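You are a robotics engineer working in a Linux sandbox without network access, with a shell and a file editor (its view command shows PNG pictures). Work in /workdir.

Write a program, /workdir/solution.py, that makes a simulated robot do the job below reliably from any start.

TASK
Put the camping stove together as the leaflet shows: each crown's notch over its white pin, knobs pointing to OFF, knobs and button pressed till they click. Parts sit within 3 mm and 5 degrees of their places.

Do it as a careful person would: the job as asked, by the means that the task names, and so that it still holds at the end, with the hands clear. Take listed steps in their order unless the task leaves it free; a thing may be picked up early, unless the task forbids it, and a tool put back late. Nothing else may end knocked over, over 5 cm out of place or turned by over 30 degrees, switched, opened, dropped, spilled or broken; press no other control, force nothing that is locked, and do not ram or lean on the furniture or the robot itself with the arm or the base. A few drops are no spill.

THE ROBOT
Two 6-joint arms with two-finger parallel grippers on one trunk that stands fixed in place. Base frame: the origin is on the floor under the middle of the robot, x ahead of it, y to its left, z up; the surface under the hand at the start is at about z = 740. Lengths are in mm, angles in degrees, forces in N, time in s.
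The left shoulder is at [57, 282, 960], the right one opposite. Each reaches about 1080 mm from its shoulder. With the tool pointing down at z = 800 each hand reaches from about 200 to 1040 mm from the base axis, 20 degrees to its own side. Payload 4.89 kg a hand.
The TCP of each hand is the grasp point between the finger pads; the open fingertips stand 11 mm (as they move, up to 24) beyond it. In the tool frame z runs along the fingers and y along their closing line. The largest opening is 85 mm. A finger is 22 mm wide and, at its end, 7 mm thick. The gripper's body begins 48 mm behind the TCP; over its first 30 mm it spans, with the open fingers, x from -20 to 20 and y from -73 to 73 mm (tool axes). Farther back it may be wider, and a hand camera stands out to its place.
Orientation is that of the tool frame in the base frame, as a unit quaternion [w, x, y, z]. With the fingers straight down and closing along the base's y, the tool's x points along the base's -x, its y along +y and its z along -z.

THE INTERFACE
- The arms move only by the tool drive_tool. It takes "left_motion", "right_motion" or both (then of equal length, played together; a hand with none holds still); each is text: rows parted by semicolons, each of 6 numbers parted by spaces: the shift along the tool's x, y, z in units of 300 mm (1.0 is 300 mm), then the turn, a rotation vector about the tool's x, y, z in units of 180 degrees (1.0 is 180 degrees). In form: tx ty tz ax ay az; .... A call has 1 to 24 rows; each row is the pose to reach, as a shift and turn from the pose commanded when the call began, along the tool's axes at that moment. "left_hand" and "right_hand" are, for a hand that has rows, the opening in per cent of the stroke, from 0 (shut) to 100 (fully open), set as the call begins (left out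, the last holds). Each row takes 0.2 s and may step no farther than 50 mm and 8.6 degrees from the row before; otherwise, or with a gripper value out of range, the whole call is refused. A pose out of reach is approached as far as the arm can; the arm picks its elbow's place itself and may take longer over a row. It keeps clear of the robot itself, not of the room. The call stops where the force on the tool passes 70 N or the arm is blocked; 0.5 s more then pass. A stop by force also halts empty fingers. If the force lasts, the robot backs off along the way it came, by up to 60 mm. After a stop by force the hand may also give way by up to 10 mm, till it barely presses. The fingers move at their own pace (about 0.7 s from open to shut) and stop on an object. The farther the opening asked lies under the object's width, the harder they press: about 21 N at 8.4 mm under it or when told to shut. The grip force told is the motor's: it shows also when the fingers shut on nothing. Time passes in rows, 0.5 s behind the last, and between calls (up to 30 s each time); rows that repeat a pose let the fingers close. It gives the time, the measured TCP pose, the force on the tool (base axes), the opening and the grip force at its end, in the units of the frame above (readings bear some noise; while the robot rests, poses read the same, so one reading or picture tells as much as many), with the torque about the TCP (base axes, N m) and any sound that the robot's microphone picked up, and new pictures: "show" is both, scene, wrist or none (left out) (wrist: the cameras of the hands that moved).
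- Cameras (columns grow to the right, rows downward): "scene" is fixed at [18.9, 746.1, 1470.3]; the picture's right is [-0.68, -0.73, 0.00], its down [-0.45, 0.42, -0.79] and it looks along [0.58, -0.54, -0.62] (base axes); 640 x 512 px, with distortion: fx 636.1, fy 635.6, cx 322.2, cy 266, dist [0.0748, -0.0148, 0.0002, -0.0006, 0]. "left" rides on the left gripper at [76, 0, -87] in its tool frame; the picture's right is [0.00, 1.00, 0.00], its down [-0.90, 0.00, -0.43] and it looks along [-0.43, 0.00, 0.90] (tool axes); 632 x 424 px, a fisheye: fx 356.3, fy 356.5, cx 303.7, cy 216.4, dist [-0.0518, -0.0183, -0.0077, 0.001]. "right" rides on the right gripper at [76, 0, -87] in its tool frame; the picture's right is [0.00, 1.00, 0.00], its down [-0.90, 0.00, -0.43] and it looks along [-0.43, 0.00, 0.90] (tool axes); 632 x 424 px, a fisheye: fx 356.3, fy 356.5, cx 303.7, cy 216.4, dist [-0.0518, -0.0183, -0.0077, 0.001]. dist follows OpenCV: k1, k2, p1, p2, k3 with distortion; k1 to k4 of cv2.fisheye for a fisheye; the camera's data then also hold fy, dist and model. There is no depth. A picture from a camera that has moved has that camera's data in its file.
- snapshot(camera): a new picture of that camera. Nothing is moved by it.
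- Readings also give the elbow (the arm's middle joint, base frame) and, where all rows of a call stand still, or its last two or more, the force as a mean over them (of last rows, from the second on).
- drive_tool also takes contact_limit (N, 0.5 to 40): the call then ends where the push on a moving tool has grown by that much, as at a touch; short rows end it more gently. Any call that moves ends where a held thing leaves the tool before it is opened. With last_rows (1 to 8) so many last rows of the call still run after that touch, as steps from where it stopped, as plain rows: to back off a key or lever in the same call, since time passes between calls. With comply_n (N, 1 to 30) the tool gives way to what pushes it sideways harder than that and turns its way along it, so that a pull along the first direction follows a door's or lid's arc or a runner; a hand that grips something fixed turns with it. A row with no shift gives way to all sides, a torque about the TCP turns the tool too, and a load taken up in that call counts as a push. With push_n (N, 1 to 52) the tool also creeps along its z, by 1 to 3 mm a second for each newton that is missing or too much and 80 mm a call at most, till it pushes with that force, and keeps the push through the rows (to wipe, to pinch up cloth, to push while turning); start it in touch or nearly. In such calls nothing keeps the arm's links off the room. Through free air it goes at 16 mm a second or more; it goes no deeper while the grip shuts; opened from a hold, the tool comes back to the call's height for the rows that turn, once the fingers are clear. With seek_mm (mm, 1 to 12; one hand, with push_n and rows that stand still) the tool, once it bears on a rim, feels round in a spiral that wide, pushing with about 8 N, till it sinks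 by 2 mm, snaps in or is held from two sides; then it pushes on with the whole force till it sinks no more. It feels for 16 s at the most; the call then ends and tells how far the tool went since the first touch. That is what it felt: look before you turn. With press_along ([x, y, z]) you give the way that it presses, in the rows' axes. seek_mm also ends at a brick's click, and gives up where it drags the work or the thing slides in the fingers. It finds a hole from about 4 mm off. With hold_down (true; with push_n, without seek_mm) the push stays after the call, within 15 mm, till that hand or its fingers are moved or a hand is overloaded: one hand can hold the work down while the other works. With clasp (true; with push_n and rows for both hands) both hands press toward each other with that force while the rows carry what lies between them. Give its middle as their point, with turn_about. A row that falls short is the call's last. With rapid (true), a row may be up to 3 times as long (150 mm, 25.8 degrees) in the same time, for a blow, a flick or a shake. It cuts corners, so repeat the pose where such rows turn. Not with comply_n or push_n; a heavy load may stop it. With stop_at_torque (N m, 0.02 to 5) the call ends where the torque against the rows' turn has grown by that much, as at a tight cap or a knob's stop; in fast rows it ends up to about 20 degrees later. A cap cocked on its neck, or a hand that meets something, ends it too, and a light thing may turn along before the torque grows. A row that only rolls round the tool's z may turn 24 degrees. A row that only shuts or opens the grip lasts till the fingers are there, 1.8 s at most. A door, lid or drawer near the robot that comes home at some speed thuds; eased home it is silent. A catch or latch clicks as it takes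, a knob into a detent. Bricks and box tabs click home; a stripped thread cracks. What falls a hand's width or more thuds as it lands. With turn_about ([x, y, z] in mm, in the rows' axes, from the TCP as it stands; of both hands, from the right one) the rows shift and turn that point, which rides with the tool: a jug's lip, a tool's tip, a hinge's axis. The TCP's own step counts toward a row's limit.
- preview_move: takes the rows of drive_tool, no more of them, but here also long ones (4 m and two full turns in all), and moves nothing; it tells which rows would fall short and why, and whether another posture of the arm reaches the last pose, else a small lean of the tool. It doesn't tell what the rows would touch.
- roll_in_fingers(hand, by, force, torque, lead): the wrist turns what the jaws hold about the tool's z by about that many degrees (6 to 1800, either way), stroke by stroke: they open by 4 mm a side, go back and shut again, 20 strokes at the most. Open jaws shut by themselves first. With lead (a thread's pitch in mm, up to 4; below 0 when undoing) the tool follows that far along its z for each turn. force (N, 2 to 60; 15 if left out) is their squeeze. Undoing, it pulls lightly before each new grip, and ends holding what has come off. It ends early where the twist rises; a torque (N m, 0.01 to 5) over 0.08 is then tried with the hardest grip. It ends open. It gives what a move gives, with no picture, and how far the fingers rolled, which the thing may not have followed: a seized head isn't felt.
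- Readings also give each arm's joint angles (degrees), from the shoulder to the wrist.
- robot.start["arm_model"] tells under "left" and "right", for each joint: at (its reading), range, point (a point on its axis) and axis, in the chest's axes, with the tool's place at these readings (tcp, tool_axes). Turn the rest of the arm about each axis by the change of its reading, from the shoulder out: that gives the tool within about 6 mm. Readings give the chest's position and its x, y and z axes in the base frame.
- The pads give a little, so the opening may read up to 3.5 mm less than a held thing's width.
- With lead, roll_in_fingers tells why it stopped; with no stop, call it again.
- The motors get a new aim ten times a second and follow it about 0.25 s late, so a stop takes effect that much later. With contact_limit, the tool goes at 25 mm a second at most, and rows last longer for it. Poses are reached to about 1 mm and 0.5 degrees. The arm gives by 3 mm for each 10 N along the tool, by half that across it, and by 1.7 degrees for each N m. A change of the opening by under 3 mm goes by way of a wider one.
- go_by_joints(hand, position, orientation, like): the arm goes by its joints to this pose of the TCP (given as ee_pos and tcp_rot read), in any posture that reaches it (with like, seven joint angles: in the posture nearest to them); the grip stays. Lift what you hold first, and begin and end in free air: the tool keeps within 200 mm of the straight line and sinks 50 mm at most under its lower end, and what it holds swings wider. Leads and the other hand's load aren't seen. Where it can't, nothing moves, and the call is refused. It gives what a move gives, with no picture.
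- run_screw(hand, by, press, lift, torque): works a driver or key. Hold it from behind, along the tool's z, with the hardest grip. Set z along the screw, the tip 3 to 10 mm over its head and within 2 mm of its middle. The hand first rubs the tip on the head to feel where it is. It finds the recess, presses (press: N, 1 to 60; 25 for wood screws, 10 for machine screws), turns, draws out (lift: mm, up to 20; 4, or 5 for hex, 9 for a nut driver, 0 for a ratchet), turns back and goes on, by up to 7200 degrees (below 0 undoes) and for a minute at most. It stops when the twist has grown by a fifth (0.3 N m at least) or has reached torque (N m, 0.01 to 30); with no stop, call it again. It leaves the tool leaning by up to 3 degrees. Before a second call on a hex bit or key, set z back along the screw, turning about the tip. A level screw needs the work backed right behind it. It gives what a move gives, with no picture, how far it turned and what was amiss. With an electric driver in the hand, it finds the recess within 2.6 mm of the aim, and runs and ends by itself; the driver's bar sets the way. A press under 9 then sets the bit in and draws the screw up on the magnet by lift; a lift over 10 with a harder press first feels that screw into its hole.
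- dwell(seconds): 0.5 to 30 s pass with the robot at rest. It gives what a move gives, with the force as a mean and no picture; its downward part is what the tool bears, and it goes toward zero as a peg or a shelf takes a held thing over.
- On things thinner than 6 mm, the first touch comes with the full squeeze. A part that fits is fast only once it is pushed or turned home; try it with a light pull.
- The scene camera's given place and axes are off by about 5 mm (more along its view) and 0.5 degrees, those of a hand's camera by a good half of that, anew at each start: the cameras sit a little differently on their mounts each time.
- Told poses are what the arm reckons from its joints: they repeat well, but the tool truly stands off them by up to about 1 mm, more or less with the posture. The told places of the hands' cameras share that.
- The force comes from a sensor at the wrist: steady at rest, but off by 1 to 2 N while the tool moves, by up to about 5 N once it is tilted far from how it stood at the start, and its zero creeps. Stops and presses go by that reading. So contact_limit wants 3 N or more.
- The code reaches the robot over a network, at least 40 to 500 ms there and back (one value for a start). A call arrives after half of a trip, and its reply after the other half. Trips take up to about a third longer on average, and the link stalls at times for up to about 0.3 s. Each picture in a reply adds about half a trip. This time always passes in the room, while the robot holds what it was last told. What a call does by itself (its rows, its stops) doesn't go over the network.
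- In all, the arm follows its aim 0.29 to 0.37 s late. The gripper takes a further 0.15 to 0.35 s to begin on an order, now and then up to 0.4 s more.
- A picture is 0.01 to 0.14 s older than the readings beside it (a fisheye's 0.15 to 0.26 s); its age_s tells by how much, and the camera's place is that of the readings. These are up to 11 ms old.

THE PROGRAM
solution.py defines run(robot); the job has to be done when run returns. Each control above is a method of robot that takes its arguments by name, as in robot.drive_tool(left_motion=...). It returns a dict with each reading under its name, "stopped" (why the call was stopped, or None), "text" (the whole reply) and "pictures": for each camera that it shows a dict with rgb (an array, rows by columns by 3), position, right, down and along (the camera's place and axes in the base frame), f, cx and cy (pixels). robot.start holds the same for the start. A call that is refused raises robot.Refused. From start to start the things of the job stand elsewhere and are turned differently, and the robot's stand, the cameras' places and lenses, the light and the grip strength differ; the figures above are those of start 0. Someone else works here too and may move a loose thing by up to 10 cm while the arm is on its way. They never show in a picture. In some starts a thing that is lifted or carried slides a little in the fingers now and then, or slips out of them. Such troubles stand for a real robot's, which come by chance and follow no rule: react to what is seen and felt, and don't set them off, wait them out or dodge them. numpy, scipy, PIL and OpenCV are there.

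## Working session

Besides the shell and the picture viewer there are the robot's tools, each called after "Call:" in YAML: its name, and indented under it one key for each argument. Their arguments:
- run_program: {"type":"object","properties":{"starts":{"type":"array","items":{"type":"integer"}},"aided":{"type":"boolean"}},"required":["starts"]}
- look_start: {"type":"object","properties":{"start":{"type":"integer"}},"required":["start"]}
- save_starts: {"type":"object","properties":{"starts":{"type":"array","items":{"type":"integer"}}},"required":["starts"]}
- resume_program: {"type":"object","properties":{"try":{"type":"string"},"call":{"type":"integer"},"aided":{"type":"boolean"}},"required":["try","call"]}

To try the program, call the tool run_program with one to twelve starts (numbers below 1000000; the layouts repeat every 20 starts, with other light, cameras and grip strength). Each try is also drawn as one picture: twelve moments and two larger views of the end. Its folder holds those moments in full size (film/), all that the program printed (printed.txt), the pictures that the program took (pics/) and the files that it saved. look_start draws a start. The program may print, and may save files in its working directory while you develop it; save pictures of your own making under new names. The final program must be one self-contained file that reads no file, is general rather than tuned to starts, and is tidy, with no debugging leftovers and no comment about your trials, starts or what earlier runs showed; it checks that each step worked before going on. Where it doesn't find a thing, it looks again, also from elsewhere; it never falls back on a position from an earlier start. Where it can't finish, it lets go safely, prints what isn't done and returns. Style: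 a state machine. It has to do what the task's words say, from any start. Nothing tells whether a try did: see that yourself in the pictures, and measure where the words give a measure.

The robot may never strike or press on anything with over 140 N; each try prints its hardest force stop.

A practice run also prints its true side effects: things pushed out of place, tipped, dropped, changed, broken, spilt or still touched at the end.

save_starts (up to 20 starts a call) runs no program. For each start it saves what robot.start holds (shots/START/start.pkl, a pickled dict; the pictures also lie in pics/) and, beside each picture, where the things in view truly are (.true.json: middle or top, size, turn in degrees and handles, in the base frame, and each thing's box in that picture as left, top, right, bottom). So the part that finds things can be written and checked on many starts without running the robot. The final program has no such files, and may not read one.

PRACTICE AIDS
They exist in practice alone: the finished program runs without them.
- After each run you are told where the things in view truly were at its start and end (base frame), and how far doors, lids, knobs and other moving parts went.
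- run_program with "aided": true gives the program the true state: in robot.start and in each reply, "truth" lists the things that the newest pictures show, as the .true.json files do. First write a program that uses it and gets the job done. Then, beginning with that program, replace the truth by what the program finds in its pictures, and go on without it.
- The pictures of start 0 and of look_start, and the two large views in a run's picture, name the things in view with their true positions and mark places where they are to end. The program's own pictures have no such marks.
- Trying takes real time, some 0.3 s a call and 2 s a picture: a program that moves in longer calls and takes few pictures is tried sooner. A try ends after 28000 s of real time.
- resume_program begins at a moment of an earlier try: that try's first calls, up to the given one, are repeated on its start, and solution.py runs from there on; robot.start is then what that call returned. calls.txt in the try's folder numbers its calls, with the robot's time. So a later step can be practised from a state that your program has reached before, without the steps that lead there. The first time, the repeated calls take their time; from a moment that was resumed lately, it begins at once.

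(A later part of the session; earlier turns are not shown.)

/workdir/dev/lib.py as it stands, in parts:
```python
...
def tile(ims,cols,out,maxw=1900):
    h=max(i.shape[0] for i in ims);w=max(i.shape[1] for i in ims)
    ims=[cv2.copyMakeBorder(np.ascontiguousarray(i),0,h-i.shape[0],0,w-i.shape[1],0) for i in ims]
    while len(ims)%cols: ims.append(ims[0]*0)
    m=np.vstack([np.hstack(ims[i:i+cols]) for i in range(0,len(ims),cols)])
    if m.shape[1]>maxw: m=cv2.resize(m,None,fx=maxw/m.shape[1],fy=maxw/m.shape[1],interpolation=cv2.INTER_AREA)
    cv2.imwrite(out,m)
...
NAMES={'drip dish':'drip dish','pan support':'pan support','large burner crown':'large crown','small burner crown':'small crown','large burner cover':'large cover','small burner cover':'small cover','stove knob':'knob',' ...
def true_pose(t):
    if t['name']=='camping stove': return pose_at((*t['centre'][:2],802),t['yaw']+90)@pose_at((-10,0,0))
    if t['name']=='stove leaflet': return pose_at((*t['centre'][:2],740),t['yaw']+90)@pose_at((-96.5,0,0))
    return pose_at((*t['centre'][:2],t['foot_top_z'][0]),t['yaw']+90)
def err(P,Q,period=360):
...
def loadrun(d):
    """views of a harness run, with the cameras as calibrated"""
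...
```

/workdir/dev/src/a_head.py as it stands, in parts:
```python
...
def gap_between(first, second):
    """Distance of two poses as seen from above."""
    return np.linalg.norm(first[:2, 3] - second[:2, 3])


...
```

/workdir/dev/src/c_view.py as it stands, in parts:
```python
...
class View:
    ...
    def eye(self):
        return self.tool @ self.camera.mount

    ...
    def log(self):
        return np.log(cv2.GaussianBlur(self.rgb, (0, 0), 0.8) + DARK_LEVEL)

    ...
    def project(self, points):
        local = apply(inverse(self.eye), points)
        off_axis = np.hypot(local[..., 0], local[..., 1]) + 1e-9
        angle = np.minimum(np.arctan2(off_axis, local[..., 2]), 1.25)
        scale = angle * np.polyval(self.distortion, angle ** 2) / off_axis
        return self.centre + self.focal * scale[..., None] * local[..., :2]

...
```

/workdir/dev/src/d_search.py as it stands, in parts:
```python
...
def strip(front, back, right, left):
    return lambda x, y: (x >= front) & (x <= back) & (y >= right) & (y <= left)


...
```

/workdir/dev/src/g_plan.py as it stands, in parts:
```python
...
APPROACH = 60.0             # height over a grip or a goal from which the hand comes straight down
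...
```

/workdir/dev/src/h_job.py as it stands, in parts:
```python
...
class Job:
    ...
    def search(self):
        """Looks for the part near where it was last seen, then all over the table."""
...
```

Call:
run_program:
  starts: [21,22,24,25,26,28]
  aided: true

```text
start 21: the program ran to its end; ended at 623 s after 217 calls; force stops 0; side effects: none; picture: runs/010_start21/film.png
truly, at the start (base frame, mm): camping stove middle [737.0, 15.0, 782.0], turned -91.0 degrees; drip dish middle [662.0, 303.0, 748.0], turned -87.0 degrees; pan support middle [682.0, 459.0, 765.0], turned -74.0 degrees; large burner crown middle [506.0, 168.0, 750.0], turned -118.0 degrees; large burner cover middle [860.0, -268.0, 747.0], turned -1.0 degrees; drip dish middle [841.0, -390.0, 748.0], turned -69.0 degrees; pan support middle [492.0, -288.0, 765.0], turned -12.0 degrees; small burner crown middle [467.0, -56.0, 750.0], turned 169.0 degrees; small burner cover middle [939.0, 330.0, 747.0], turned -122.0 degrees; stove knob middle [559.0, -41.0, 753.0], turned 133.0 degrees; stove knob middle [773.0, -278.0, 753.0], turned 25.0 degrees; igniter button middle [638.0, -437.0, 749.0], turned -156.0 degrees
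truly, at the end (base frame, mm): camping stove middle [737.0, 15.0, 782.0], turned -91.0 degrees; drip dish middle [764.0, 109.0, 810.0], turned -103.0 degrees; pan support middle [765.0, 110.0, 827.0], turned -91.0 degrees; large burner crown middle [764.0, 110.0, 817.0], turned -93.0 degrees; large burner cover middle [763.0, 110.0, 829.0], turned 28.0 degrees; drip dish middle [760.0, -80.0, 810.0], turned -56.0 degrees; pan support middle [760.0, -80.0, 827.0], turned -1.0 degrees; small burner crown middle [760.0, -81.0, 817.0], turned -92.0 degrees; small burner cover middle [760.0, -81.0, 829.0], turned -123.0 degrees; stove knob middle [640.0, -78.0, 817.0], turned -92.0 degrees; stove knob middle [644.0, 112.0, 817.0], turned -91.0 degrees; igniter button middle [642.0, 17.0, 813.0], turned -98.0 degrees; sprouting dome middle [618.0, 610.0, 758.0], turned 90.0 degrees; sprouting dome middle [618.0, 685.0, 758.0], turned 90.0 degrees; sprouting dome middle [693.0, 610.0, 758.0], turned 90.0 degrees
The stove is put together.
calls 217 {'search': 2, 'approach': 13, 'grasp': 13, 'align': 12, 'set_down': 0}

start 22: the program ran to its end; ended at 857 s after 300 calls; force stops 0; side effects: none; picture: runs/010_start22/film.png
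truly, at the start (base frame, mm): camping stove middle [721.0, 184.0, 782.0], turned -92.0 degrees; drip dish middle [853.0, 641.0, 748.0], turned 17.0 degrees; pan support middle [584.0, 598.0, 765.0], turned 18.0 degrees; large burner crown middle [486.0, 414.0, 750.0], turned -10.0 degrees; large burner cover middle [731.0, -101.0, 747.0], turned 94.0 degrees; drip dish middle [1002.0, -160.0, 748.0], turned -73.0 degrees; pan support middle [682.0, -221.0, 765.0], turned 83.0 degrees; small burner crown middle [414.0, -70.0, 750.0], turned -46.0 degrees; small burner cover middle [819.0, 434.0, 747.0], turned -126.0 degrees; stove knob middle [462.0, 197.0, 753.0], turned 166.0 degrees; stove knob middle [800.0, -153.0, 753.0], turned -16.0 degrees; igniter button middle [862.0, -129.0, 749.0], turned -160.0 degrees
truly, at the end (base frame, mm): camping stove middle [721.0, 184.0, 782.0], turned -92.0 degrees; drip dish middle [750.0, 277.0, 810.0], turned -16.0 degrees; pan support middle [750.0, 278.0, 827.0], turned -2.0 degrees; large burner crown middle [750.0, 278.0, 817.0], turned -93.0 degrees; large burner cover middle [750.0, 278.0, 829.0], turned 122.0 degrees; drip dish middle [743.0, 88.0, 810.0], turned -45.0 degrees; pan support middle [743.0, 88.0, 827.0], turned 87.0 degrees; small burner crown middle [742.0, 88.0, 817.0], turned -93.0 degrees; small burner cover middle [743.0, 88.0, 829.0], turned -158.0 degrees; stove knob middle [630.0, 282.0, 817.0], turned -92.0 degrees; stove knob middle [623.0, 93.0, 817.0], turned -92.0 degrees; igniter button middle [626.0, 188.0, 813.0], turned -129.0 degrees; sprouting dome middle [618.0, 760.0, 758.0], turned 90.0 degrees
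The stove is put together.
calls 300 {'search': 1, 'approach': 18, 'grasp': 17, 'align': 20, 'set_down': 5}

start 24: the program ran to its end; ended at 747 s after 298 calls; force stops 0; side effects: none; picture: runs/010_start24/film.png
truly, at the start (base frame, mm): camping stove middle [534.0, 64.0, 782.0], turned 5.0 degrees; drip dish middle [939.0, 457.0, 748.0], turned -103.0 degrees; pan support middle [699.0, 471.0, 765.0], turned 47.0 degrees; large burner crown middle [802.0, 88.0, 750.0], turned -122.0 degrees; large burner cover middle [568.0, -195.0, 747.0], turned -96.0 degrees; drip dish middle [873.0, -361.0, 748.0], turned 58.0 degrees; pan support middle [692.0, -352.0, 765.0], turned -74.0 degrees; small burner crown middle [814.0, -119.0, 750.0], turned 119.0 degrees; small burner cover middle [934.0, 302.0, 747.0], turned -4.0 degrees; stove knob middle [601.0, 291.0, 753.0], turned 88.0 degrees; stove knob middle [554.0, -307.0, 753.0], turned 143.0 degrees; igniter button middle [746.0, -187.0, 749.0], turned -153.0 degrees; sprouting dome middle [618.0, 610.0, 758.0], turned 90.0 degrees; sprouting dome middle [693.0, 610.0, 758.0], turned 90.0 degrees; lamp post middle [808.0, 645.0, 831.0], turned -90.0 degrees; sprouting dome middle [618.0, 685.0, 758.0], turned 90.0 degrees
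truly, at the end (base frame, mm): camping stove middle [534.0, 64.0, 782.0], turned 5.0 degrees; drip dish middle [627.0, 96.0, 810.0], turned -127.0 degrees; pan support middle [627.0, 97.0, 827.0], turned 4.0 degrees; large burner crown middle [438.0, 81.0, 817.0], turned 5.0 degrees; large burner cover middle [438.0, 82.0, 829.0], turned -62.0 degrees; drip dish middle [437.0, 81.0, 810.0], turned 107.0 degrees; pan support middle [438.0, 82.0, 827.0], turned 4.0 degrees; small burner crown middle [627.0, 96.0, 817.0], turned 5.0 degrees; small burner cover middle [627.0, 97.0, 829.0], turned -30.0 degrees; stove knob middle [601.0, 291.0, 753.0], turned 88.0 degrees; stove knob middle [447.0, -39.0, 817.0], turned 3.0 degrees; igniter button middle [746.0, -187.0, 749.0], turned -153.0 degrees; sprouting dome middle [618.0, 610.0, 758.0], turned 90.0 degrees; sprouting dome middle [618.0, 685.0, 758.0], turned 90.0 degrees; sprouting dome middle [693.0, 610.0, 758.0], turned 90.0 degrees
Not done: left knob, right knob, igniter button.
calls 298 {'search': 1, 'approach': 17, 'grasp': 17, 'align': 16, 'set_down': 0}

start 25: the program ran to its end; ended at 591 s after 205 calls; force stops 0; side effects: none; picture: runs/010_start25/film.png
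truly, at the start (base frame, mm): camping stove middle [732.0, 130.0, 782.0], turned -90.0 degrees; drip dish middle [933.0, 512.0, 748.0], turned 108.0 degrees; pan support middle [594.0, 545.0, 765.0], turned 155.0 degrees; large burner crown middle [516.0, 236.0, 750.0], turned -77.0 degrees; large burner cover middle [977.0, -168.0, 747.0], turned -17.0 degrees; drip dish middle [812.0, -310.0, 748.0], turned -170.0 degrees; pan support middle [664.0, -262.0, 765.0], turned 92.0 degrees; small burner crown middle [454.0, -142.0, 750.0], turned -173.0 degrees; small burner cover middle [751.0, 373.0, 747.0], turned -135.0 degrees; stove knob middle [793.0, 450.0, 753.0], turned -32.0 degrees; stove knob middle [542.0, -77.0, 753.0], turned -20.0 degrees; igniter button middle [935.0, -90.0, 749.0], turned 108.0 degrees; sprouting dome middle [693.0, 710.0, 758.0], turned 90.0 degrees; sprouting dome middle [618.0, 710.0, 758.0], turned 90.0 degrees; stove leaflet middle [981.0, 171.0, 873.0], turned -90.0 degrees; lamp post middle [808.0, 745.0, 831.0], turned -90.0 degrees
truly, at the end (base frame, mm): camping stove middle [732.0, 130.0, 782.0], turned -90.0 degrees; drip dish middle [758.0, 225.0, 810.0], turned 93.0 degrees; pan support middle [757.0, 225.0, 827.0], turned 90.0 degrees; large burner crown middle [757.0, 225.0, 817.0], turned -92.0 degrees; large burner cover middle [757.0, 225.0, 829.0], turned 13.0 degrees; drip dish middle [757.0, 35.0, 810.0], turned -134.0 degrees; pan support middle [757.0, 35.0, 827.0], turned 90.0 degrees; small burner crown middle [757.0, 34.0, 817.0], turned -92.0 degrees; small burner cover middle [757.0, 35.0, 829.0], turned -105.0 degrees; stove knob middle [637.0, 225.0, 817.0], turned -90.0 degrees; stove knob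 middle [637.0, 35.0, 817.0], turned -90.0 degrees; igniter button middle [637.0, 130.0, 813.0], turned 122.0 degrees; sprouting dome middle [618.0, 710.0, 758.0], turned 90.0 degrees
The stove is put together.
calls 205 {'search': 1, 'approach': 13, 'grasp': 12, 'align': 12, 'set_down': 0}

start 26: the program ran to its end; ended at 834 s after 273 calls; force stops 0; side effects: none; picture: runs/010_start26/film.png
truly, at the start (base frame, mm): camping stove middle [606.0, 179.0, 782.0], turned 167.0 degrees; drip dish middle [744.0, 469.0, 748.0], turned 89.0 degrees; pan support middle [584.0, 573.0, 765.0], turned 118.0 degrees; large burner crown middle [537.0, 427.0, 750.0], turned 66.0 degrees; large burner cover middle [677.0, -163.0, 747.0], turned 16.0 degrees; drip dish middle [922.0, -161.0, 748.0], turned 171.0 degrees; pan support middle [557.0, -307.0, 765.0], turned -11.0 degrees; small burner crown middle [470.0, -100.0, 750.0], turned 69.0 degrees; small burner cover middle [631.0, 427.0, 747.0], turned -163.0 degrees; stove knob middle [798.0, 636.0, 753.0], turned 50.0 degrees; stove knob middle [786.0, -118.0, 753.0], turned -64.0 degrees; igniter button middle [794.0, -285.0, 749.0], turned -167.0 degrees
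truly, at the end (base frame, mm): camping stove middle [606.0, 179.0, 782.0], turned 167.0 degrees; drip dish middle [508.0, 175.0, 810.0], turned 62.0 degrees; pan support middle [508.0, 175.0, 827.0], turned 78.0 degrees; large burner crown middle [694.0, 134.0, 817.0], turned 169.0 degrees; large burner cover middle [694.0, 133.0, 829.0], turned 34.0 degrees; drip dish middle [694.0, 134.0, 810.0], turned -172.0 degrees; pan support middle [694.0, 134.0, 827.0], turned -12.0 degrees; small burner crown middle [508.0, 175.0, 817.0], turned 167.0 degrees; small burner cover middle [508.0, 174.0, 829.0], turned 172.0 degrees; stove knob middle [534.0, 292.0, 817.0], turned 168.0 degrees; stove knob middle [720.0, 251.0, 817.0], turned 167.0 degrees; igniter button middle [627.0, 272.0, 813.0], turned -126.0 degrees; sprouting dome middle [568.0, 710.0, 758.0], turned 90.0 degrees; sprouting dome middle [643.0, 710.0, 758.0], turned 90.0 degrees; sprouting dome middle [568.0, 785.0, 758.0], turned 90.0 degrees
The stove is put together.
calls 273 {'search': 2, 'approach': 20, 'grasp': 16, 'align': 14, 'set_down': 0}

start 28: the program ran to its end; ended at 500 s after 181 calls; force stops 0; side effects: none; picture: runs/010_start28/film.png
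truly, at the start (base frame, mm): camping stove middle [628.0, 130.0, 782.0], turned -90.0 degrees; drip dish middle [729.0, 547.0, 748.0], turned 61.0 degrees; pan support middle [332.0, 475.0, 765.0], turned 116.0 degrees; large burner crown middle [597.0, 420.0, 750.0], turned 168.0 degrees; large burner cover middle [702.0, -151.0, 747.0], turned -51.0 degrees; drip dish middle [782.0, -287.0, 748.0], turned -40.0 degrees; pan support middle [521.0, -251.0, 765.0], turned -90.0 degrees; small burner crown middle [564.0, -120.0, 750.0], turned -161.0 degrees; small burner cover middle [729.0, 416.0, 747.0], turned 55.0 degrees; stove knob middle [835.0, 411.0, 753.0], turned -129.0 degrees; stove knob middle [457.0, -24.0, 753.0], turned 116.0 degrees; igniter button middle [797.0, -161.0, 749.0], turned -83.0 degrees; lamp post middle [708.0, 745.0, 831.0], turned -90.0 degrees; sprouting dome middle [593.0, 710.0, 758.0], turned 90.0 degrees; sprouting dome middle [518.0, 710.0, 758.0], turned 90.0 degrees
truly, at the end (base frame, mm): camping stove middle [628.0, 130.0, 782.0], turned -90.0 degrees; drip dish middle [654.0, 225.0, 810.0], turned 30.0 degrees; pan support middle [653.0, 226.0, 827.0], turned 90.0 degrees; large burner crown middle [653.0, 225.0, 817.0], turned -89.0 degrees; large burner cover middle [653.0, 225.0, 829.0], turned -21.0 degrees; drip dish middle [653.0, 35.0, 810.0], turned -10.0 degrees; pan support middle [653.0, 35.0, 827.0], turned -90.0 degrees; small burner crown middle [653.0, 35.0, 817.0], turned -88.0 degrees; small burner cover middle [653.0, 35.0, 829.0], turned 25.0 degrees; stove knob middle [533.0, 225.0, 817.0], turned -90.0 degrees; stove knob middle [533.0, 35.0, 817.0], turned -90.0 degrees; igniter button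 middle [533.0, 130.0, 813.0], turned -52.0 degrees; sprouting dome middle [593.0, 710.0, 758.0], turned 90.0 degrees; sprouting dome middle [593.0, 785.0, 758.0], turned 90.0 degrees; lamp post middle [708.0, 745.0, 831.0], turned -90.0 degrees
The stove is put together.
calls 181 {'search': 0, 'approach': 11, 'grasp': 11, 'align': 11, 'set_down': 0}
```

```bash
cd /workdir && cat > dev/sm.py <<'EOF'
import sys,glob,re
AB=dict(CHOOSE='',APPROACH='a',GRASP='g',CARRY='c',ALIGN='l',SEAT='s',PRESS='p',RELEASE='r',CHECK='k',SEARCH='?',SET_DOWN='d',REVIEW='R',FINISH='F',SURVEY='S',CALIBRATE='C',RIGHT='T',TOPPLE='T')
for pat in sys.argv[1:]:
  for d in sorted(glob.glob('/workdir/runs/'+pat)):
    seq={}; cur=None; order=[]
    for l in open(d+'/log.txt'):
        if l[0].isupper() and l.split()[0].isupper():
            st=l.split()[0]; name=l[len(st):].strip()
            if st=='CHOOSE': continue
            cur=name; seq.setdefault(cur,''); seq[cur]+=AB.get(st,'<'+st+'>')
        elif 'MISS' in l: seq[cur]+='(M%s)'%l.split()[2]
        elif 'PUT BACK' in l: seq[cur]+='(B)'
        elif 'LOST' in l: seq[cur]+='(LOST)'
        elif 'Traceback' in l: seq[cur]+='(CRASH)'
        elif l.startswith('   #') and 'stopped' in l and 'as much as was asked' not in l: seq[cur]+='(STOP%s)'%l.split()[0]
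        elif l.startswith('   #') and 'heard' in l and 'snap' not in l: seq[cur]+='(%s)'%re.search(r"heard: [^']*",l).group(0)
    print(d.split('/')[-1],'; '.join('%s: %s'%(k,v) for k,v in seq.items() if v.rstrip('RF') not in('agclsrk','agclsprk','SC')))
EOF
python3 dev/sm.py '010*'
cat > dev/pl.sh <<'EOF'
#!/bin/bash
# pl.sh run "part name" [calls]  : the log lines of one part
awk -v n="$2" '/^[A-Z_]+ /{s=$1; p=(substr($0,length($1)+2)==n); if(p&&s!="CHOOSE")printf "%s\n",s; next} p' /workdir/runs/$1/log.txt | { if [ -z "$3" ]; then grep -v '^   #'; else cat; fi; } | sed -e 's/stopped in row \([0-9]*\).*as was asked.*/touch@\1/' -e 's/  */ /g' -e 's/\.[0-9]\{6,\}//g' | awk '/^[A-Z_]+$/{pre=pre $0 " "; next}{print pre $0; pre=""}END{print pre}' | cut -c1-190
EOF
chmod +x dev/pl.sh
```

```text
010_start21 left drip dish: ag?agclsrk; left knob: agclsprkagc(heard: pop)lsprk; right knob: ?agclsprk
010_start22 left pan support: a?agclsrk; igniter button: agclsp(M0.3)lsp(M0.1)lsp(M-0.0)lsp(M-0.1)rkagc(heard: pop)l(B)cdrkagc(heard: pop)l(B)cdrkagc(heard: pop)l(B)cdrkagcl(B)cdrkagc(heard: pop)l(B)cdrkagc(heard: pop)lsprkRF
010_start24 left pan support: agc(STOP#107)(LOST)?agclsrk; left knob: agclsprkagc(heard: pop)lsprkagc(heard: pop)lsprkagc(heard: pop)lsprkagc(heard: pop)lsprkagc(heard: pop)lsprkagc(heard: pop)lsprkagc(heard: pop)lsprkF
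010_start25 right drip dish: a?agclsrk; right knob: agclsprkagc(heard: pop)lsprk
010_start26 large crown: agclsrkagclsrk; small crown: aaaaagclsrk; left pan support: ag?agclsrk; right pan support: agc(LOST)(STOP#153)?agclsrk; left knob: agclsprkagc(heard: pop)lsprk; right knob: agclsprkagc(heard: pop)lsprk
010_start28 
```

```bash
cd /workdir && dev/pl.sh 010_start21 "left drip dish" c | head -24; echo; dev/pl.sh 010_start21 "left knob" | head -20; echo;  dev/pl.sh 010_start22 "igniter button" c | head -30; echo; dev/pl.sh 010_start24 "left pan support" c | head -24
```

```text
APPROACH  #18 t95 l rows 15 {'left_hand': 28, 'show': 'wrist'} [621.3 340.4 829.9] F [ 0.5 0.5 -0.4] op 24.1 
 examine drip dish [662. 303.4 740. ] sup 0.72 q 0.67 n 316 err[-0. 0.4 0. ] yaw 0.0 tilt 0.1/0
GRASP  #19 t96 l rows 1 [624.4 340.9 815.5] F [-0.1 0. -0.4] op 24.1 
 #20 t99 l rows 14 {'contact_limit': 5.0} [623.9 342. 780. ] F [ 0.1 -0.2 1.2] op 24.1 ['touch@12
 #21 t100 l rows 2 [623.6 342.1 830.8] F [ 0. 0.5 -0.3] op 24.1 
SEARCH  #22 t104 l rows 15 {'left_hand': 100.0, 'show': 'wrist'} [ 663. 302.6 1019.7] F [-0.4 0.5 -0.5] op 85.3 
 #23 t108 l rows 15 {'left_hand': 100.0, 'show': 'wrist'} [ 661.3 303.3 1019.7] F [ 0. 0. -0.2] op 85.3 
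 examine drip dish [589.3 295.2 740.4] sup 0.82 q 0.71 n 844 
 plan left pitch 0 w 4.4 seating True cost 0.1 [589.3 295.2 740.4]
APPROACH  #24 t111 l rows 9 {'left_hand': 28, 'show': 'wrist'} [590.1 349. 831.6] F [ 0.4 0.1 -0.1] op 24.5 
 examine drip dish [589.4 295.1 740.2] sup 0.73 q 0.64 n 331 err[0.4 0.1 0.2] yaw 0.0 tilt 0.0/0
GRASP  #25 t112 l rows 1 [590. 348.9 816.2] F [-0.1 0.7 -0.1] op 24.5 
 #26 t116 l rows 14 {'contact_limit': 5.0} [589.4 349.4 770.7] F [0.4 0.2 0.3] op 24.5 
 #27 t118 l rows 5 {'left_hand': 0.0} [589.4 349.3 770.6] F [0.4 0.3 0.3] op 4.1 
CARRY  #28 t119 l rows 4 [589.2 349.2 830.6] F [-0.1 -0.2 -0.7] op 4.1 
 #29 t123 l rows 16 {'show': 'wrist'} [777.4 160.7 894.2] F [ 0.2 0.1 -0.5] op 4.1 
ALIGN  hold sup 0.70 q 0.57 n 241 slid [ 0.1 0.5 0.1 0. -0.1 0. ] err[0.7 0.3 0.1] yaw 0.0 tilt 0.5/0
 stove_in sup 0.95 q 0.00 n 428 [ 0.5 0.1 -0.1 -0. -0. 0. ] err[ 0.3 -0.1 0.1] yaw -0.0 tilt 0.0/0
 #30 t126 l rows 6 {'show': 'wrist'} [778.7 161.4 859.1] F [ 0.1 0.2 -0.5] op 4.1 
 hold sup 0.71 q 0.57 n 251 slid [ 0.2 0.6 -0.2 -0.1 -0.1 0. ] err[0.7 0.1 0.5] yaw 0.0 tilt 0.2/0
 stove_in sup 1.00 q 0.00 n 293 [ 0.8 0.3 0.1 0. -0. 0. ] err[0.6 0.1 0.4] yaw -0.1 tilt 0.0/0
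SEAT  #31 t127 l rows 3 [779.5 160.9 856. ] F [0. 0.1 0.2] op 4.1 
 #32 t131 l rows 14 {'contact_limit': 5.0} [779.1 160. 832.6] F [0.2 0.3 0.4] op 4.1 ['touch@14
 #33 t132 l rows 3 [779.1 160. 832.6] F [ 0.1 0.2 -0.1] op 4.1 

APPROACH  examine knob [ 772.7 -278.5 741.2] sup 0.98 q 0.92 n 166 err[-0.3 -0.5 1.2] yaw -1.0 tilt 0.1/0
GRASP CARRY ALIGN  hold sup 0.93 q 0.86 n 112 slid [ 0.9 0.2 -1.5 -0.1 0.4 1.3] err[-2.2 -0. 2.8] yaw -1.2 tilt 0.8/1
 stove_in sup 0.82 q 0.00 n 1441 [ 0.1 0.2 -0. 0.1 -0.1 -0. ] err[-0.2 0.1 0.2] yaw -0.1 tilt 0.1/0
 hold sup 0.99 q 0.94 n 119 slid [ 1. 0.2 -1.5 -0. 0.2 1.3] err[-1.6 -0.4 2.6] yaw -1.4 tilt 0.7/1
 stove_in sup 0.85 q 0.00 n 1223 [ 0.3 0.1 -0.3 0. -0.1 -0. ] err[ 0.1 -0. -0. ] yaw -0.1 tilt 0.1/0
SEAT PRESS RELEASE  left 2.7 [-6.1 -2.4 5.6]
CHECK  inspect left knob sup 0.98 q 0.94 n 167 [-1.3 -0.1 3. -0.2 -0.6 2.1] err[-1.4 -0.4 2.9] yaw 1.1 tilt 0.7/0
 stove_in sup 0.83 q 0.00 n 1617 [ 0.4 0.4 -0.2 0.1 -0.1 0.1] err[0.1 0.2 0.1] yaw 0.0 tilt 0.1/0
 plan left pitch 0 w 12 seating True cost 0.0 [642.4 111.4 807.1]
APPROACH  examine knob [642.8 111.6 807.3] sup 0.99 q 0.94 n 165 err[-1.2 -0.4 3.3] yaw 1.1 tilt 0.7/0
GRASP CARRY ALIGN  hold sup 0.93 q 0.85 n 108 slid [ 1.6 -0. -0.7 -0.1 -0. 0.3] err[-1.8 0.2 3.6] yaw -0.3 tilt 0.3/0
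 stove_in sup 0.84 q 0.00 n 1327 [ 0.5 0.2 -0. 0.1 -0.1 0. ] err[ 0.3 -0. 0.2] yaw -0.1 tilt 0.1/0
 hold sup 0.98 q 0.91 n 115 slid [ 0.6 0. 0.6 0.1 0.7 -0. ] err[-1.5 -0.3 2.2] yaw -0.0 tilt 0.5/0
 stove_in sup 0.84 q 0.00 n 1019 [ 0.4 0.2 -0.2 0. -0.1 0. ] err[0.2 0.1 0.1] yaw -0.0 tilt 0.1/0
SEAT PRESS RELEASE  left 2.6 [-5.1 -0.5 6.2]
CHECK  inspect left knob sup 0.99 q 0.94 n 167 [-0.9 -0.4 2.2 -0.6 0.1 0.9] err[-1. -0.6 2.3] yaw 0.8 tilt 0.6/0
 stove_in sup 0.86 q 0.00 n 1410 [ 0.4 0.1 0.2 0.1 -0.1 0. ] err[ 0.1 -0.1 0.4] yaw -0.0 tilt 0.1/0


APPROACH  #168 t536 r rows 16 {'right_hand': 45, 'show': 'wrist'} [ 863.1 -128.3 831.1] F [ 0.4 0.5 -0.6] op 38.7 
 examine igniter button [ 862.2 -128.4 739.4] sup 0.91 q 0.85 n 58 err[ 0.2 0.6 -0.6] yaw 0.0 tilt 0.0/0
GRASP  #169 t538 r rows 1 [ 862.3 -128.9 814.9] F [ 0.1 0.8 -0.5] op 38.7 
 #170 t541 r rows 14 {'contact_limit': 5.0} [ 862.6 -128.4 769.1] F [0.5 0.5 0.1] op 38.7 
 #171 t544 r rows 5 {'right_hand': 0.0} [ 862.7 -128.5 769.2] F [0.4 0.3 0.5] op 20.8 
CARRY  #172 t546 r rows 4 [ 862.2 -127.4 829.1] F [ 0.6 -0.2 -0.4] op 20.8 
 #173 t551 r rows 22 {'show': 'wrist'} [625.8 186.7 893.4] F [ 0.2 0.7 -0.6] op 20.3 
ALIGN  hold sup 0.77 q 0.35 n 30 slid [ 4.2 0.1 3.5 0. -6.6 0. ] err[-0.7 0.1 2.8] yaw 0.0 tilt 6.6/4
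 stove_in sup 0.75 q 0.00 n 1491 [-0.3 0.9 -0.4 -0.1 0.1 -0. ] err[ 0.1 0.4 -0.4] yaw -0.4 tilt 0.2/0
 #174 t555 r rows 6 {'show': 'wrist'} [629.9 191. 863.2] F [ 0. -0.1 0.1] op 20.3 
 hold sup 1.00 q 0.47 n 39 slid [ 5.1 0. 4.7 -0.1 -9.7 0. ] err[-1.1 0.3 1.9] yaw 0.0 tilt 3.0/3
 stove_in sup 0.74 q 0.00 n 1192 [-0.4 0.9 0.3 0. 0.1 0. ] err[-0.1 0.4 0.3] yaw -0.3 tilt 0.1/0
 #175 t558 r rows 4 {'show': 'wrist'} [629.8 192.5 863.8] F [ 0.2 -0.5 0.2] op 20.3 
 hold sup 0.97 q 0.45 n 38 slid [ 5.2 -0. 4.8 -0.3 -9.8 0. ] err[-0.6 -0.6 1.7] yaw 0.0 tilt 0.1/6
 stove_in sup 0.76 q 0.00 n 1192 [-0.4 1. -0.5 -0. 0.2 -0. ] err[-0.1 0.5 -0.5] yaw -0.3 tilt 0.2/0
 cpu 4
SEAT  #176 t562 r rows 3 [630.8 192.6 860.9] F [ 0.5 -0.2 -0.2] op 20.3 
 #177 t564 r rows 14 {'contact_limit': 5.0} [630.7 192.3 848.1] F [-0.4 -0.6 -0.6] op 20.3 ['touch@10
 #178 t566 r rows 3 [630.7 192.4 848.4] F [-0.2 -0.6 -0.2] op 20.3 
PRESS  #179 t568 r rows 5 [630.3 192.4 846. ] F [ 0.2 -1.1 -0.1] op 20.3 
 #180 t570 r rows 5 [630.3 191.9 844.5] F [ 0.2 -1. -0.3] op 20.3 
 #181 t572 r rows 5 [630.2 191.9 842.3] F [ 0.2 -1. 0.1] op 20.3 
 #182 t574 r rows 5 [630.1 191.7 840.5] F [ 0. -1.2 0.8] op 20.3 
 #183 t576 r rows 5 [630. 191.7 838.4] F [-0.7 -1. 1.7] op 20.3 
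 #184 t578 r rows 5 [630. 191.7 838. ] F [-1.7 -1.7 3.6] op 20.3 
 #185 t580 r rows 5 [630. 191.7 837.9] F [-1.9 -1.9 7.6] op 20.3 
 #186 t582 r rows 5 [630.1 191.7 837.9] F [-2.6 -2.3 11.3] op 20.3 
 #187 t584 r rows 5 [630.2 191.8 837.8] F [-3.3 -2.9 15.1] op 20.3 
 left -0.0 [-3.8 -2.8 15.3]
 #188 t585 r rows 2 [630.1 191.7 838.1] F [-1.6 -1. 4.3] op 20.3 

APPROACH  #102 t316 l rows 15 [ 401.1 541.1 1079. ] F [-0.6 0.6 0.1] op 60.0 
 #103 t320 r rows 14 {'right_hand': 28, 'show': 'wrist'} [ 659.6 -334.5 861.3] F [0.3 0.6 0.4] op 24.0 
 examine pan support [ 692.5 -352. 740.1] sup 0.85 q 0.82 n 309 err[ 0.5 -0. 0.1] yaw -0.3 tilt 0.1/0
GRASP  #104 t321 r rows 1 [ 659.4 -333.6 846.9] F [ 0. -0.2 0.5] op 24.0 
 #105 t325 r rows 14 {'contact_limit': 5.0} [ 659.6 -333.8 802.8] F [0.2 0.2 1. ] op 24.0 
 #106 t327 r rows 5 {'right_hand': 0.0} [ 659.5 -333.8 802.9] F [-0.2 0.2 1.5] op 4.8 
CARRY  #107 t329 r rows 4 [ 659.1 -333.7 863. ] F [-0.1 -0.1 0.1] op 0.0 ['stopped in row 4 (right hand): the held thing left the tool; the commanded pose is now the measured one']
 #108 t331 r rows 5 {'show': 'wrist'} [ 659.1 -333.7 862.9] F [-0.1 -0. 0.3] op 0.0 
 LOST
 #109 t332 r rows 4 [ 659.1 -333.8 892.9] F [-0.3 0.1 0.8] op 0.0 
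SEARCH  #110 t334 r rows 6 {'right_hand': 100.0, 'show': 'wrist'} [ 692.1 -352.1 1020.2] F [-0.5 0.2 1.1] op 84.8 
 #111 t338 r rows 15 {'right_hand': 100.0, 'show': 'wrist'} [ 692.5 -352.3 1020.2] F [-0.4 0. 0.6] op 84.8 
 examine pan support [ 690.7 -351.4 738.9] sup 0.88 q 0.83 n 710 
 plan right pitch 0 w 4.8 seating True cost 0.3 [ 690.7 -351.4 738.9]
APPROACH  #112 t342 r rows 12 {'right_hand': 28, 'show': 'wrist'} [ 657.7 -332.7 861.3] F [-0.1 0.4 0.9] op 24.0 
 examine pan support [ 691. -351. 740.2] sup 0.86 q 0.82 n 312 err[ 1. -0. 0.2] yaw 0.2 tilt 0.0/0
GRASP  #113 t344 r rows 1 [ 658.1 -331.9 847.3] F [0. 0.2 0.9] op 24.0 
 #114 t348 r rows 14 {'contact_limit': 5.0} [ 658.3 -332.4 802.3] F [-0.2 0.3 0.8] op 24.0 
 #115 t350 r rows 5 {'right_hand': 0.0} [ 658.1 -332.3 802.2] F [-0.2 -0.1 1.1] op 4.8 
CARRY  #116 t351 r rows 4 [ 658.9 -332.8 862.6] F [-0.1 0.2 -1.7] op 4.8 
 #117 t357 r rows 23 {'show': 'wrist'} [413.9 53. 924.4] F [-0.4 0.7 -1.9] op 4.8 
ALIGN  hold sup 0.91 q 0.85 n 160 slid [ 0.5 -0.1 -0.6 -0.2 -0.1 0.3] err[0.6 0.6 1.8] yaw 0.1 tilt 0.4/0
 stove_in sup 0.85 q 0.00 n 1467 [ 0.3 0.2 0.1 -0. 0.1 -0.1] err[0.5 0.2 0.5] yaw -0.4 tilt 0.0/0
 #118 t359 r rows 6 {'show': 'wrist'} [413.7 53. 890.6] F [-0.8 0.5 -1.8] op 4.8 
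```

```bash
cd /workdir && dev/pl.sh 010_start26 "large crown" | head -12; echo; dev/pl.sh 010_start26 "small crown" | head -12; echo;  dev/pl.sh 010_start26 "left pan support" c | head -14; echo; dev/pl.sh 010_start26 "right pan support" c | head -22; echo; dev/pl.sh 010_start21 "right knob" | head; grep -h "inspect.*knob" runs/010*/log.txt | cut -c7-140; grep -h "examine knob" runs/010_start21/log.txt | cut -c7-140
```

```text
APPROACH  examine large crown [537.3 426.6 740. ] sup 0.75 q 0.71 n 231 err[ 0.3 -0.4 0. ] yaw 1.0 tilt 0.0/0
GRASP CARRY ALIGN  hold sup 0.58 q 0.51 n 155 slid [ 0.2 0. 1.2 0.3 -0.3 -0.2] err[ 0.5 0. -0.7] yaw 1.4 tilt 0.7/0
 stove_in sup 0.76 q 0.00 n 1302 [ 1.1 -0.2 -0.8 0.1 -0. 0. ] err[ 1.5 0.2 -0.3] yaw 0.5 tilt 0.3/0
 hold sup 0.55 q 0.50 n 147 slid [ 0.3 0.1 1. 0.2 -0.3 0. ] err[0.6 0.3 0.2] yaw 1.6 tilt 0.7/1
 stove_in sup 0.79 q 0.00 n 1031 [ 0.3 0.4 -0.5 0.3 0.4 -0.1] err[0.7 0.7 0.1] yaw 0.4 tilt 0.7/0
SEAT RELEASE  left 0.8 [-0. 0.8 1.6]
CHECK  inspect large crown sup 0.73 q 0.71 n 227 [ 0.1 0.9 0.4 0.4 -0.9 -4.8] err[ 1.2 0.5 -0.7] yaw -3.4 tilt 1.1/0
 stove_in sup 0.77 q 0.00 n 1557 [ 1. 0.3 -0.8 0.2 0. 0.1] err[ 1.5 0.6 -0.2] yaw 0.5 tilt 0.4/0
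 plan left pitch 0 w 57.0 seating True cost 0.1 [693.1 135.2 807.3]
APPROACH  examine large crown [693.9 134.9 806.9] sup 0.79 q 0.76 n 250 err[ 0.9 -0.1 -0.1] yaw 1.0 tilt 0.9/0
GRASP CARRY ALIGN  hold sup 0.65 q 0.56 n 183 slid [ 0.1 -0.1 0.2 -0.4 -0.2 2.6] err[0.9 0.1 0.1] yaw -1.3 tilt 0.7/1
 stove_in sup 0.79 q 0.00 n 839 [ 0.7 -0.7 -0.9 0.1 -0. 0.1] err[ 1.2 -0.3 -0.4] yaw 0.6 tilt 0.3/0

APPROACH  examine small crown [ 470.2 -100. 740.4] sup 0.83 q 0.74 n 201 err[ 0.2 -0. 0.4] yaw -125.5 tilt 0.0/0
 plan right pitch 0 w 45.0 seating True cost 1.0 [ 470.2 -100. 740.4]
APPROACH  examine small crown [470.3 -99.9 740.1] sup 0.66 q 0.64 n 164 err[0.3 0.1 0.1] yaw -1.2 tilt 0.0/0
 plan left pitch 0 w 45.0 seating True cost 0.7 [470.3 -99.9 740.1]
APPROACH  examine small crown [469.6 -99.9 740.4] sup 0.84 q 0.76 n 199 err[-0.4 0.1 0.4] yaw -121.2 tilt 0.1/0
 plan right pitch 0 w 45.0 seating True cost 1.0 [469.6 -99.9 740.4]
APPROACH  examine small crown [ 470.2 -100.2 739.9] sup 0.67 q 0.66 n 169 err[ 0.2 -0.2 -0.1] yaw -1.4 tilt 0.1/0
 plan left pitch 0 w 45.0 seating True cost 0.7 [ 470.2 -100.2 739.9]
APPROACH  examine small crown [470.3 -99.9 740.5] sup 0.88 q 0.80 n 220 err[0.3 0.1 0.5] yaw 1.3 tilt 0.1/0
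GRASP CARRY ALIGN  hold sup 0.71 q 0.59 n 149 slid [-0.6 0. 0.6 0. -1. 0.3] err[ 0.6 0.2 -0.4] yaw 0.5 tilt 0.7/0
 stove_in sup 0.80 q 0.00 n 1032 [ 0.5 0.1 -0.7 0.1 -0. 0.1] err[ 1. 0.4 -0.1] yaw 0.6 tilt 0.3/0
 hold sup 0.70 q 0.62 n 148 slid [-0.7 0. 0.8 0.1 -1.3 0.1] err[ 0.3 -0.4 -0.4] yaw 0.7 tilt 0.6/1

APPROACH  #124 t422 l rows 17 {'left_hand': 28, 'show': 'wrist'} [ 534.8 -275.1 859.3] F [ 0.4 -0.3 -0.8] op 23.9 
 examine pan support [ 557.4 -307.4 739.9] sup 0.86 q 0.82 n 308 err[ 0.4 -0.4 -0.1] yaw -0.2 tilt 0.2/0
GRASP  #125 t424 l rows 1 [ 536.1 -275.8 847.7] F [ 0.3 -0.1 0.1] op 23.9 
 #126 t427 l rows 14 {'contact_limit': 5.0} [ 536.2 -275.8 801.5] F [ 0.1 0.1 -0.1] op 23.9 
 #127 t430 l rows 5 {'left_hand': 0.0} [ 536.2 -275.8 801.6] F [-0.1 0. 0.1] op 0.0 
 #128 t432 l rows 5 {'left_hand': 28} [ 536.2 -275.8 801.6] F [ 0.1 -0. 0.1] op 23.9 
 #129 t434 l rows 2 [ 536.2 -275.6 862.1] F [ 0. -0.4 -1.4] op 23.9 
SEARCH  #130 t439 l rows 23 [ 398.9 539.3 1078.9] F [-0.3 0.3 -0.1] op 23.9 
 #131 t443 r rows 12 {'right_hand': 100.0, 'show': 'wrist'} [ 557.2 -307.9 1020. ] F [1.4 0.4 0.3] op 84.9 
 #132 t447 r rows 15 {'right_hand': 100.0, 'show': 'wrist'} [ 557.7 -307.2 1020.2] F [1.4 0.3 0.3] op 85.2 
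 examine pan support [ 614.5 -303.4 739.6] sup 0.91 q 0.85 n 893 
 plan left pitch 0 w 4.8 seating True cost 0.4 [ 614.5 -303.4 739.6]
APPROACH  #133 t452 r rows 10 [ 400.1 -539.9 1079.5] F [ 0.8 -0.2 0. ] op 84.9 
 #134 t458 l rows 24 {'left_hand': 28} [ 592.4 -271.5 860.6] F [ 0.4 -0.2 -0.8] op 23.9 

APPROACH  #148 t497 l rows 16 {'left_hand': 28, 'show': 'wrist'} [548.1 585. 862.9] F [ 0.2 0.6 -0.8] op 23.9 
 examine pan support [584.8 573. 738.9] sup 0.81 q 0.75 n 216 err[ 0.8 -0. -1.1] yaw 0.4 tilt 0.2/0
GRASP  #149 t499 l rows 1 [548.8 583.5 846.3] F [0.4 0.7 0.1] op 23.9 
 #150 t503 l rows 14 {'contact_limit': 5.0} [548.8 583.8 801.6] F [-0.3 0.1 0.1] op 23.9 
 #151 t506 l rows 5 {'left_hand': 0.0} [548.7 583.7 801.7] F [-0.3 0.1 0.4] op 4.7 
CARRY  #152 t508 l rows 4 [548.8 583.7 861.2] F [ 0. -0.4 -0.7] op 0.0 
 LOST
 #153 t509 l rows 4 [548.5 583.6 860.8] F [ 0.1 -0.3 -0.7] op 0.0 ['stopped in row 1 (left hand): the held thing left the tool; the commanded pose is now the measured one']
SEARCH  #154 t511 l rows 7 {'left_hand': 100.0, 'show': 'wrist'} [ 584.9 573.1 1020.2] F [-0.1 -0.3 -0.3] op 85.2 
 #155 t515 l rows 15 {'left_hand': 100.0, 'show': 'wrist'} [ 585.7 572.8 1019.9] F [-0.3 -0.4 -0.5] op 85.2 
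 examine pan support [565.7 578.5 739.9] sup 0.87 q 0.82 n 826 
 plan left pitch 0 w 4.8 seating True cost 0.4 [565.7 578.5 739.9]
APPROACH  #156 t519 l rows 7 {'left_hand': 28, 'show': 'wrist'} [551.3 543.6 862.7] F [ 0.1 -0.1 -0.7] op 23.6 
 examine pan support [565.2 579.1 739.3] sup 0.76 q 0.72 n 274 err[ 0.2 1.1 -0.7] yaw 0.0 tilt 0.1/0
GRASP  #157 t521 l rows 1 [551.6 542.3 846.5] F [ 0.3 0.1 -0.9] op 23.6 
 #158 t525 l rows 14 {'contact_limit': 5.0} [551.4 544. 801.8] F [-0.3 -0.1 -0.2] op 23.6 
 #159 t528 l rows 5 {'left_hand': 0.0} [551.4 543.9 801.9] F [-0.5 -0.1 -0.1] op 4.7 
CARRY  #160 t529 l rows 4 [551.4 544.1 862.1] F [ 0.2 0. -3.6] op 4.7 
 #161 t534 l rows 21 {'show': 'wrist'} [475.5 154.9 924.2] F [-0.1 -0.1 -3.2] op 4.7 
ALIGN  hold sup 0.93 q 0.87 n 193 slid [-0.6 -0. -0.3 -0. 3.1 -0. ] err[-0.8 -0.2 6.2] yaw -0.5 tilt 3.0/4
 stove_in sup 0.66 q 0.00 n 673 [ 0.4 0. -0.3 -0. 0. 0.3] err[0.9 0.3 0.2] yaw 0.8 tilt 0.2/0
 #162 t538 l rows 6 {'show': 'wrist'} [476.3 154.3 890.4] F [ 0.1 0. -3.2] op 4.7 

SEARCH  examine knob [715.4 879.2 740.1] sup 0.36 q 0.29 n 54 
 examine knob [558.7 -41.1 740. ] sup 0.94 q 0.81 n 471 
 examine knob [880.4 823.7 739.9] sup 0.41 q 0.33 n 63 
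 examine knob [644.2 111.8 802.1] sup 0.92 q 0.41 n 61 
 examine igniter button [ 636.8 -437.1 739.8] sup 1.00 q 0.91 n 189 
 cpu 5
 plan right pitch 0 w 33 seating True cost 4.2 [558.7 -41.1 740. ]
APPROACH  examine knob [559. -41.2 741. ] sup 0.88 q 0.82 n 151 err[-0. -0.2 1. ] yaw -0.8 tilt 0.1/0
GRASP CARRY ALIGN  hold sup 0.90 q 0.87 n 113 slid [-0.1 0.3 -0.2 0.3 1.5 -0.8] err[ 1.1 -1.1 0.4] yaw 0.7 tilt 1.3/0
 stove_in sup 0.73 q 0.00 n 1544 [ 0.2 -0.3 0.3 0.2 -0. -0.1] err[-0. -0.5 0.5] yaw -0.2 tilt 0.2/0
inspect left knob sup 0.98 q 0.94 n 167 [-1.3 -0.1  3.  -0.2 -0.6  2.1] err[-1.4 -0.4  2.9] yaw 1.1 tilt 0.7/0
inspect left knob sup 0.99 q 0.94 n 167 [-0.9 -0.4  2.2 -0.6  0.1  0.9] err[-1.  -0.6  2.3] yaw 0.8 tilt 0.6/0
inspect right knob sup 0.86 q 0.80 n 149 [ 0.8 -0.6  1.6 -0.7 -0.3 -1.4] err[ 0.6 -0.9  2.2] yaw -0.5 tilt 0.7/0
inspect left knob sup 0.96 q 0.90 n 171 [-1.1 -0.4  2.3 -1.1 -0.8  0.4] err[-0.1 -1.1  2.3] yaw 0.1 tilt 1.3/0
inspect right knob sup 0.98 q 0.94 n 164 [-1.1  0.1  2.7 -0.3 -0.6  0.3] err[-1.9  0.   2.6] yaw -0.1 tilt 0.7/0
inspect left knob sup 0.96 q 0.88 n 171 [-0.8  1.7  3.8 -0.6  0.5 -0.3] err[-0.5  1.   4.2] yaw -0.6 tilt 0.8/0
inspect left knob sup 0.94 q 0.88 n 164 [-1.   1.5  3.7 -0.1  0.4  0.6] err[-0.2  1.6  4. ] yaw 0.4 tilt 0.4/0
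inspect left knob sup 0.96 q 0.89 n 170 [-0.4  1.5  2.7  0.1 -0.1 -0.4] err[-0.   1.7  3. ] yaw -0.7 tilt 0.1/0
inspect left knob sup 0.97 q 0.91 n 172 [-0.5  1.5  3.8 -0.5 -0.1 -1.3] err[0.1 1.6 4.1] yaw -0.5 tilt 0.5/0
inspect left knob sup 0.98 q 0.89 n 173 [-0.6  1.4  4.  -0.3  0.4 -0.6] err[-0.1  1.7  4.4] yaw 0.1 tilt 0.6/0
inspect left knob sup 0.98 q 0.93 n 171 [-0.6  1.3  3.7 -0.3  0.3  0.6] err[-0.1  1.6  4.2] yaw -0.6 tilt 0.5/0
inspect left knob sup 0.99 q 0.88 n 174 [-0.4  1.5  3.5 -0.8  0.1  0.1] err[0.1 1.7 4.2] yaw -0.1 tilt 0.8/0
inspect left knob sup 0.97 q 0.89 n 169 [-0.4  1.7  4.3 -0.  -0.1 -1.8] err[0.1 2.  4.6] yaw 0.0 tilt 0.1/0
inspect left knob sup 0.98 q 0.93 n 163 [-0.9 -0.2  2.5 -0.9 -1.2  0.4] err[-0.5 -1.1  2.3] yaw 0.3 tilt 1.5/0
inspect right knob sup 0.97 q 0.93 n 171 [-1.7 -0.1  3.4 -0.6 -0.2 -0.6] err[-1.3 -0.6  3.8] yaw 0.1 tilt 0.8/0
inspect right knob sup 1.00 q 0.94 n 168 [-1.3 -0.2  2.7 -0.4 -0.8  0.2] err[-1.9 -1.2  2.8] yaw -0.1 tilt 0.9/0
inspect left knob sup 0.93 q 0.85 n 156 [ 0.1  1.   3.9 -0.7  0.3  0. ] err[0.  1.3 4. ] yaw -0.5 tilt 0.7/0
inspect left knob sup 0.99 q 0.94 n 173 [-0.6 -1.2  2.5 -0.2  0.  -0.5] err[-0.2 -0.5  2.3] yaw 0.1 tilt 0.2/0
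inspect right knob sup 0.97 q 0.87 n 162 [ 0.2  1.   3.5 -1.1  0.5 -0. ] err[0.6 1.6 4.2] yaw 0.5 tilt 1.1/0
inspect right knob sup 0.98 q 0.95 n 175 [-0.2 -1.5  2.4 -0.5 -0.3  0.3] err[ 0.2 -1.   3.3] yaw -0.1 tilt 0.3/0
inspect left knob sup 0.98 q 0.91 n 166 [-0.9 -0.1  1.9 -0.8 -1.1  0.2] err[-1.3  0.1  2. ] yaw 0.3 tilt 1.4/0
inspect right knob sup 0.96 q 0.86 n 152 [-0.7 -0.5  1.8 -0.9  0.5 -0. ] err[-1.2 -0.1  2.4] yaw 0.1 tilt 1.0/0
examine knob [ 772.4 -278.4  740.1] sup 0.96 q 0.88 n 495 
examine knob [563.9 -34.8 739.9] sup 0.29 q 0.23 n 141 
examine knob [718.  873.4 740. ] sup 0.33 q 0.25 n 52 
examine knob [ 772.7 -278.5  741.2] sup 0.98 q 0.92 n 166 err[-0.3 -0.5  1.2] yaw -1.0 tilt 0.1/0
examine knob [642.8 111.6 807.3] sup 0.99 q 0.94 n 165 err[-1.2 -0.4  3.3] yaw 1.1 tilt 0.7/0
examine knob [715.4 879.2 740.1] sup 0.36 q 0.29 n 54 
examine knob [558.7 -41.1 740. ] sup 0.94 q 0.81 n 471 
examine knob [880.4 823.7 739.9] sup 0.41 q 0.33 n 63 
examine knob [644.2 111.8 802.1] sup 0.92 q 0.41 n 61 
examine knob [559.  -41.2 741. ] sup 0.88 q 0.82 n 151 err[-0.  -0.2  1. ] yaw -0.8 tilt 0.1/0
```

```bash
cd /workdir/dev && cat > u2.py <<'EOF'
from lib import *
# u2.py run part state[,state] ... : crops with the current model at the true pose
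ims=[]
for spec in sys.argv[1:]:
    d,part,states,*n=spec.split(':'); n=int(n[0]) if n else 99
    V,c,S=loadrun('/workdir/runs/'+d); k=PKIND[part]
    for v in [v for v in V if v.st['part']==part and v.p['state'] in states.split(',')][:n]:
        ts=[t for t in v.p['truth'] if NAMES.get(t['name'])==k.name]
        t=min(ts,key=lambda t:gap_between(true_pose(t),v.tool)); u=v.project(np.array(t['centre'],float)); r=int(1.7*k.radius*356/np.linalg.norm(v.eye[:3,3]-t['centre']))+8
        im=cv2.getRectSubPix(np.clip(v.p['rgb'][...,::-1]*(150/np.percentile(v.rgb,80)),0,255).astype(np.uint8),(2*r,2*r),tuple(u))[::-1,::-1]
        im=cv2.resize(im,(380,380),interpolation=cv2.INTER_CUBIC); cv2.putText(im,'%s %s #%d t%d z%.0f'%(d[4:],v.p['state'],v.p['call'],t['tilt'],t['foot_top_z'][0]),(3,13),0,.45,(0,255,255),1); ims.append(im)
tile(ims,5,'m.png')
EOF
python3 u2.py "010_start21:left knob:approach,carry,release:3" "010_start24:left knob:carry,release:2" "010_start22:igniter button:approach,carry,align,press:5" "010_start26:small crown:approach:3" "010_start26:large crown:align,release:2"
```

```text
(no output)
```

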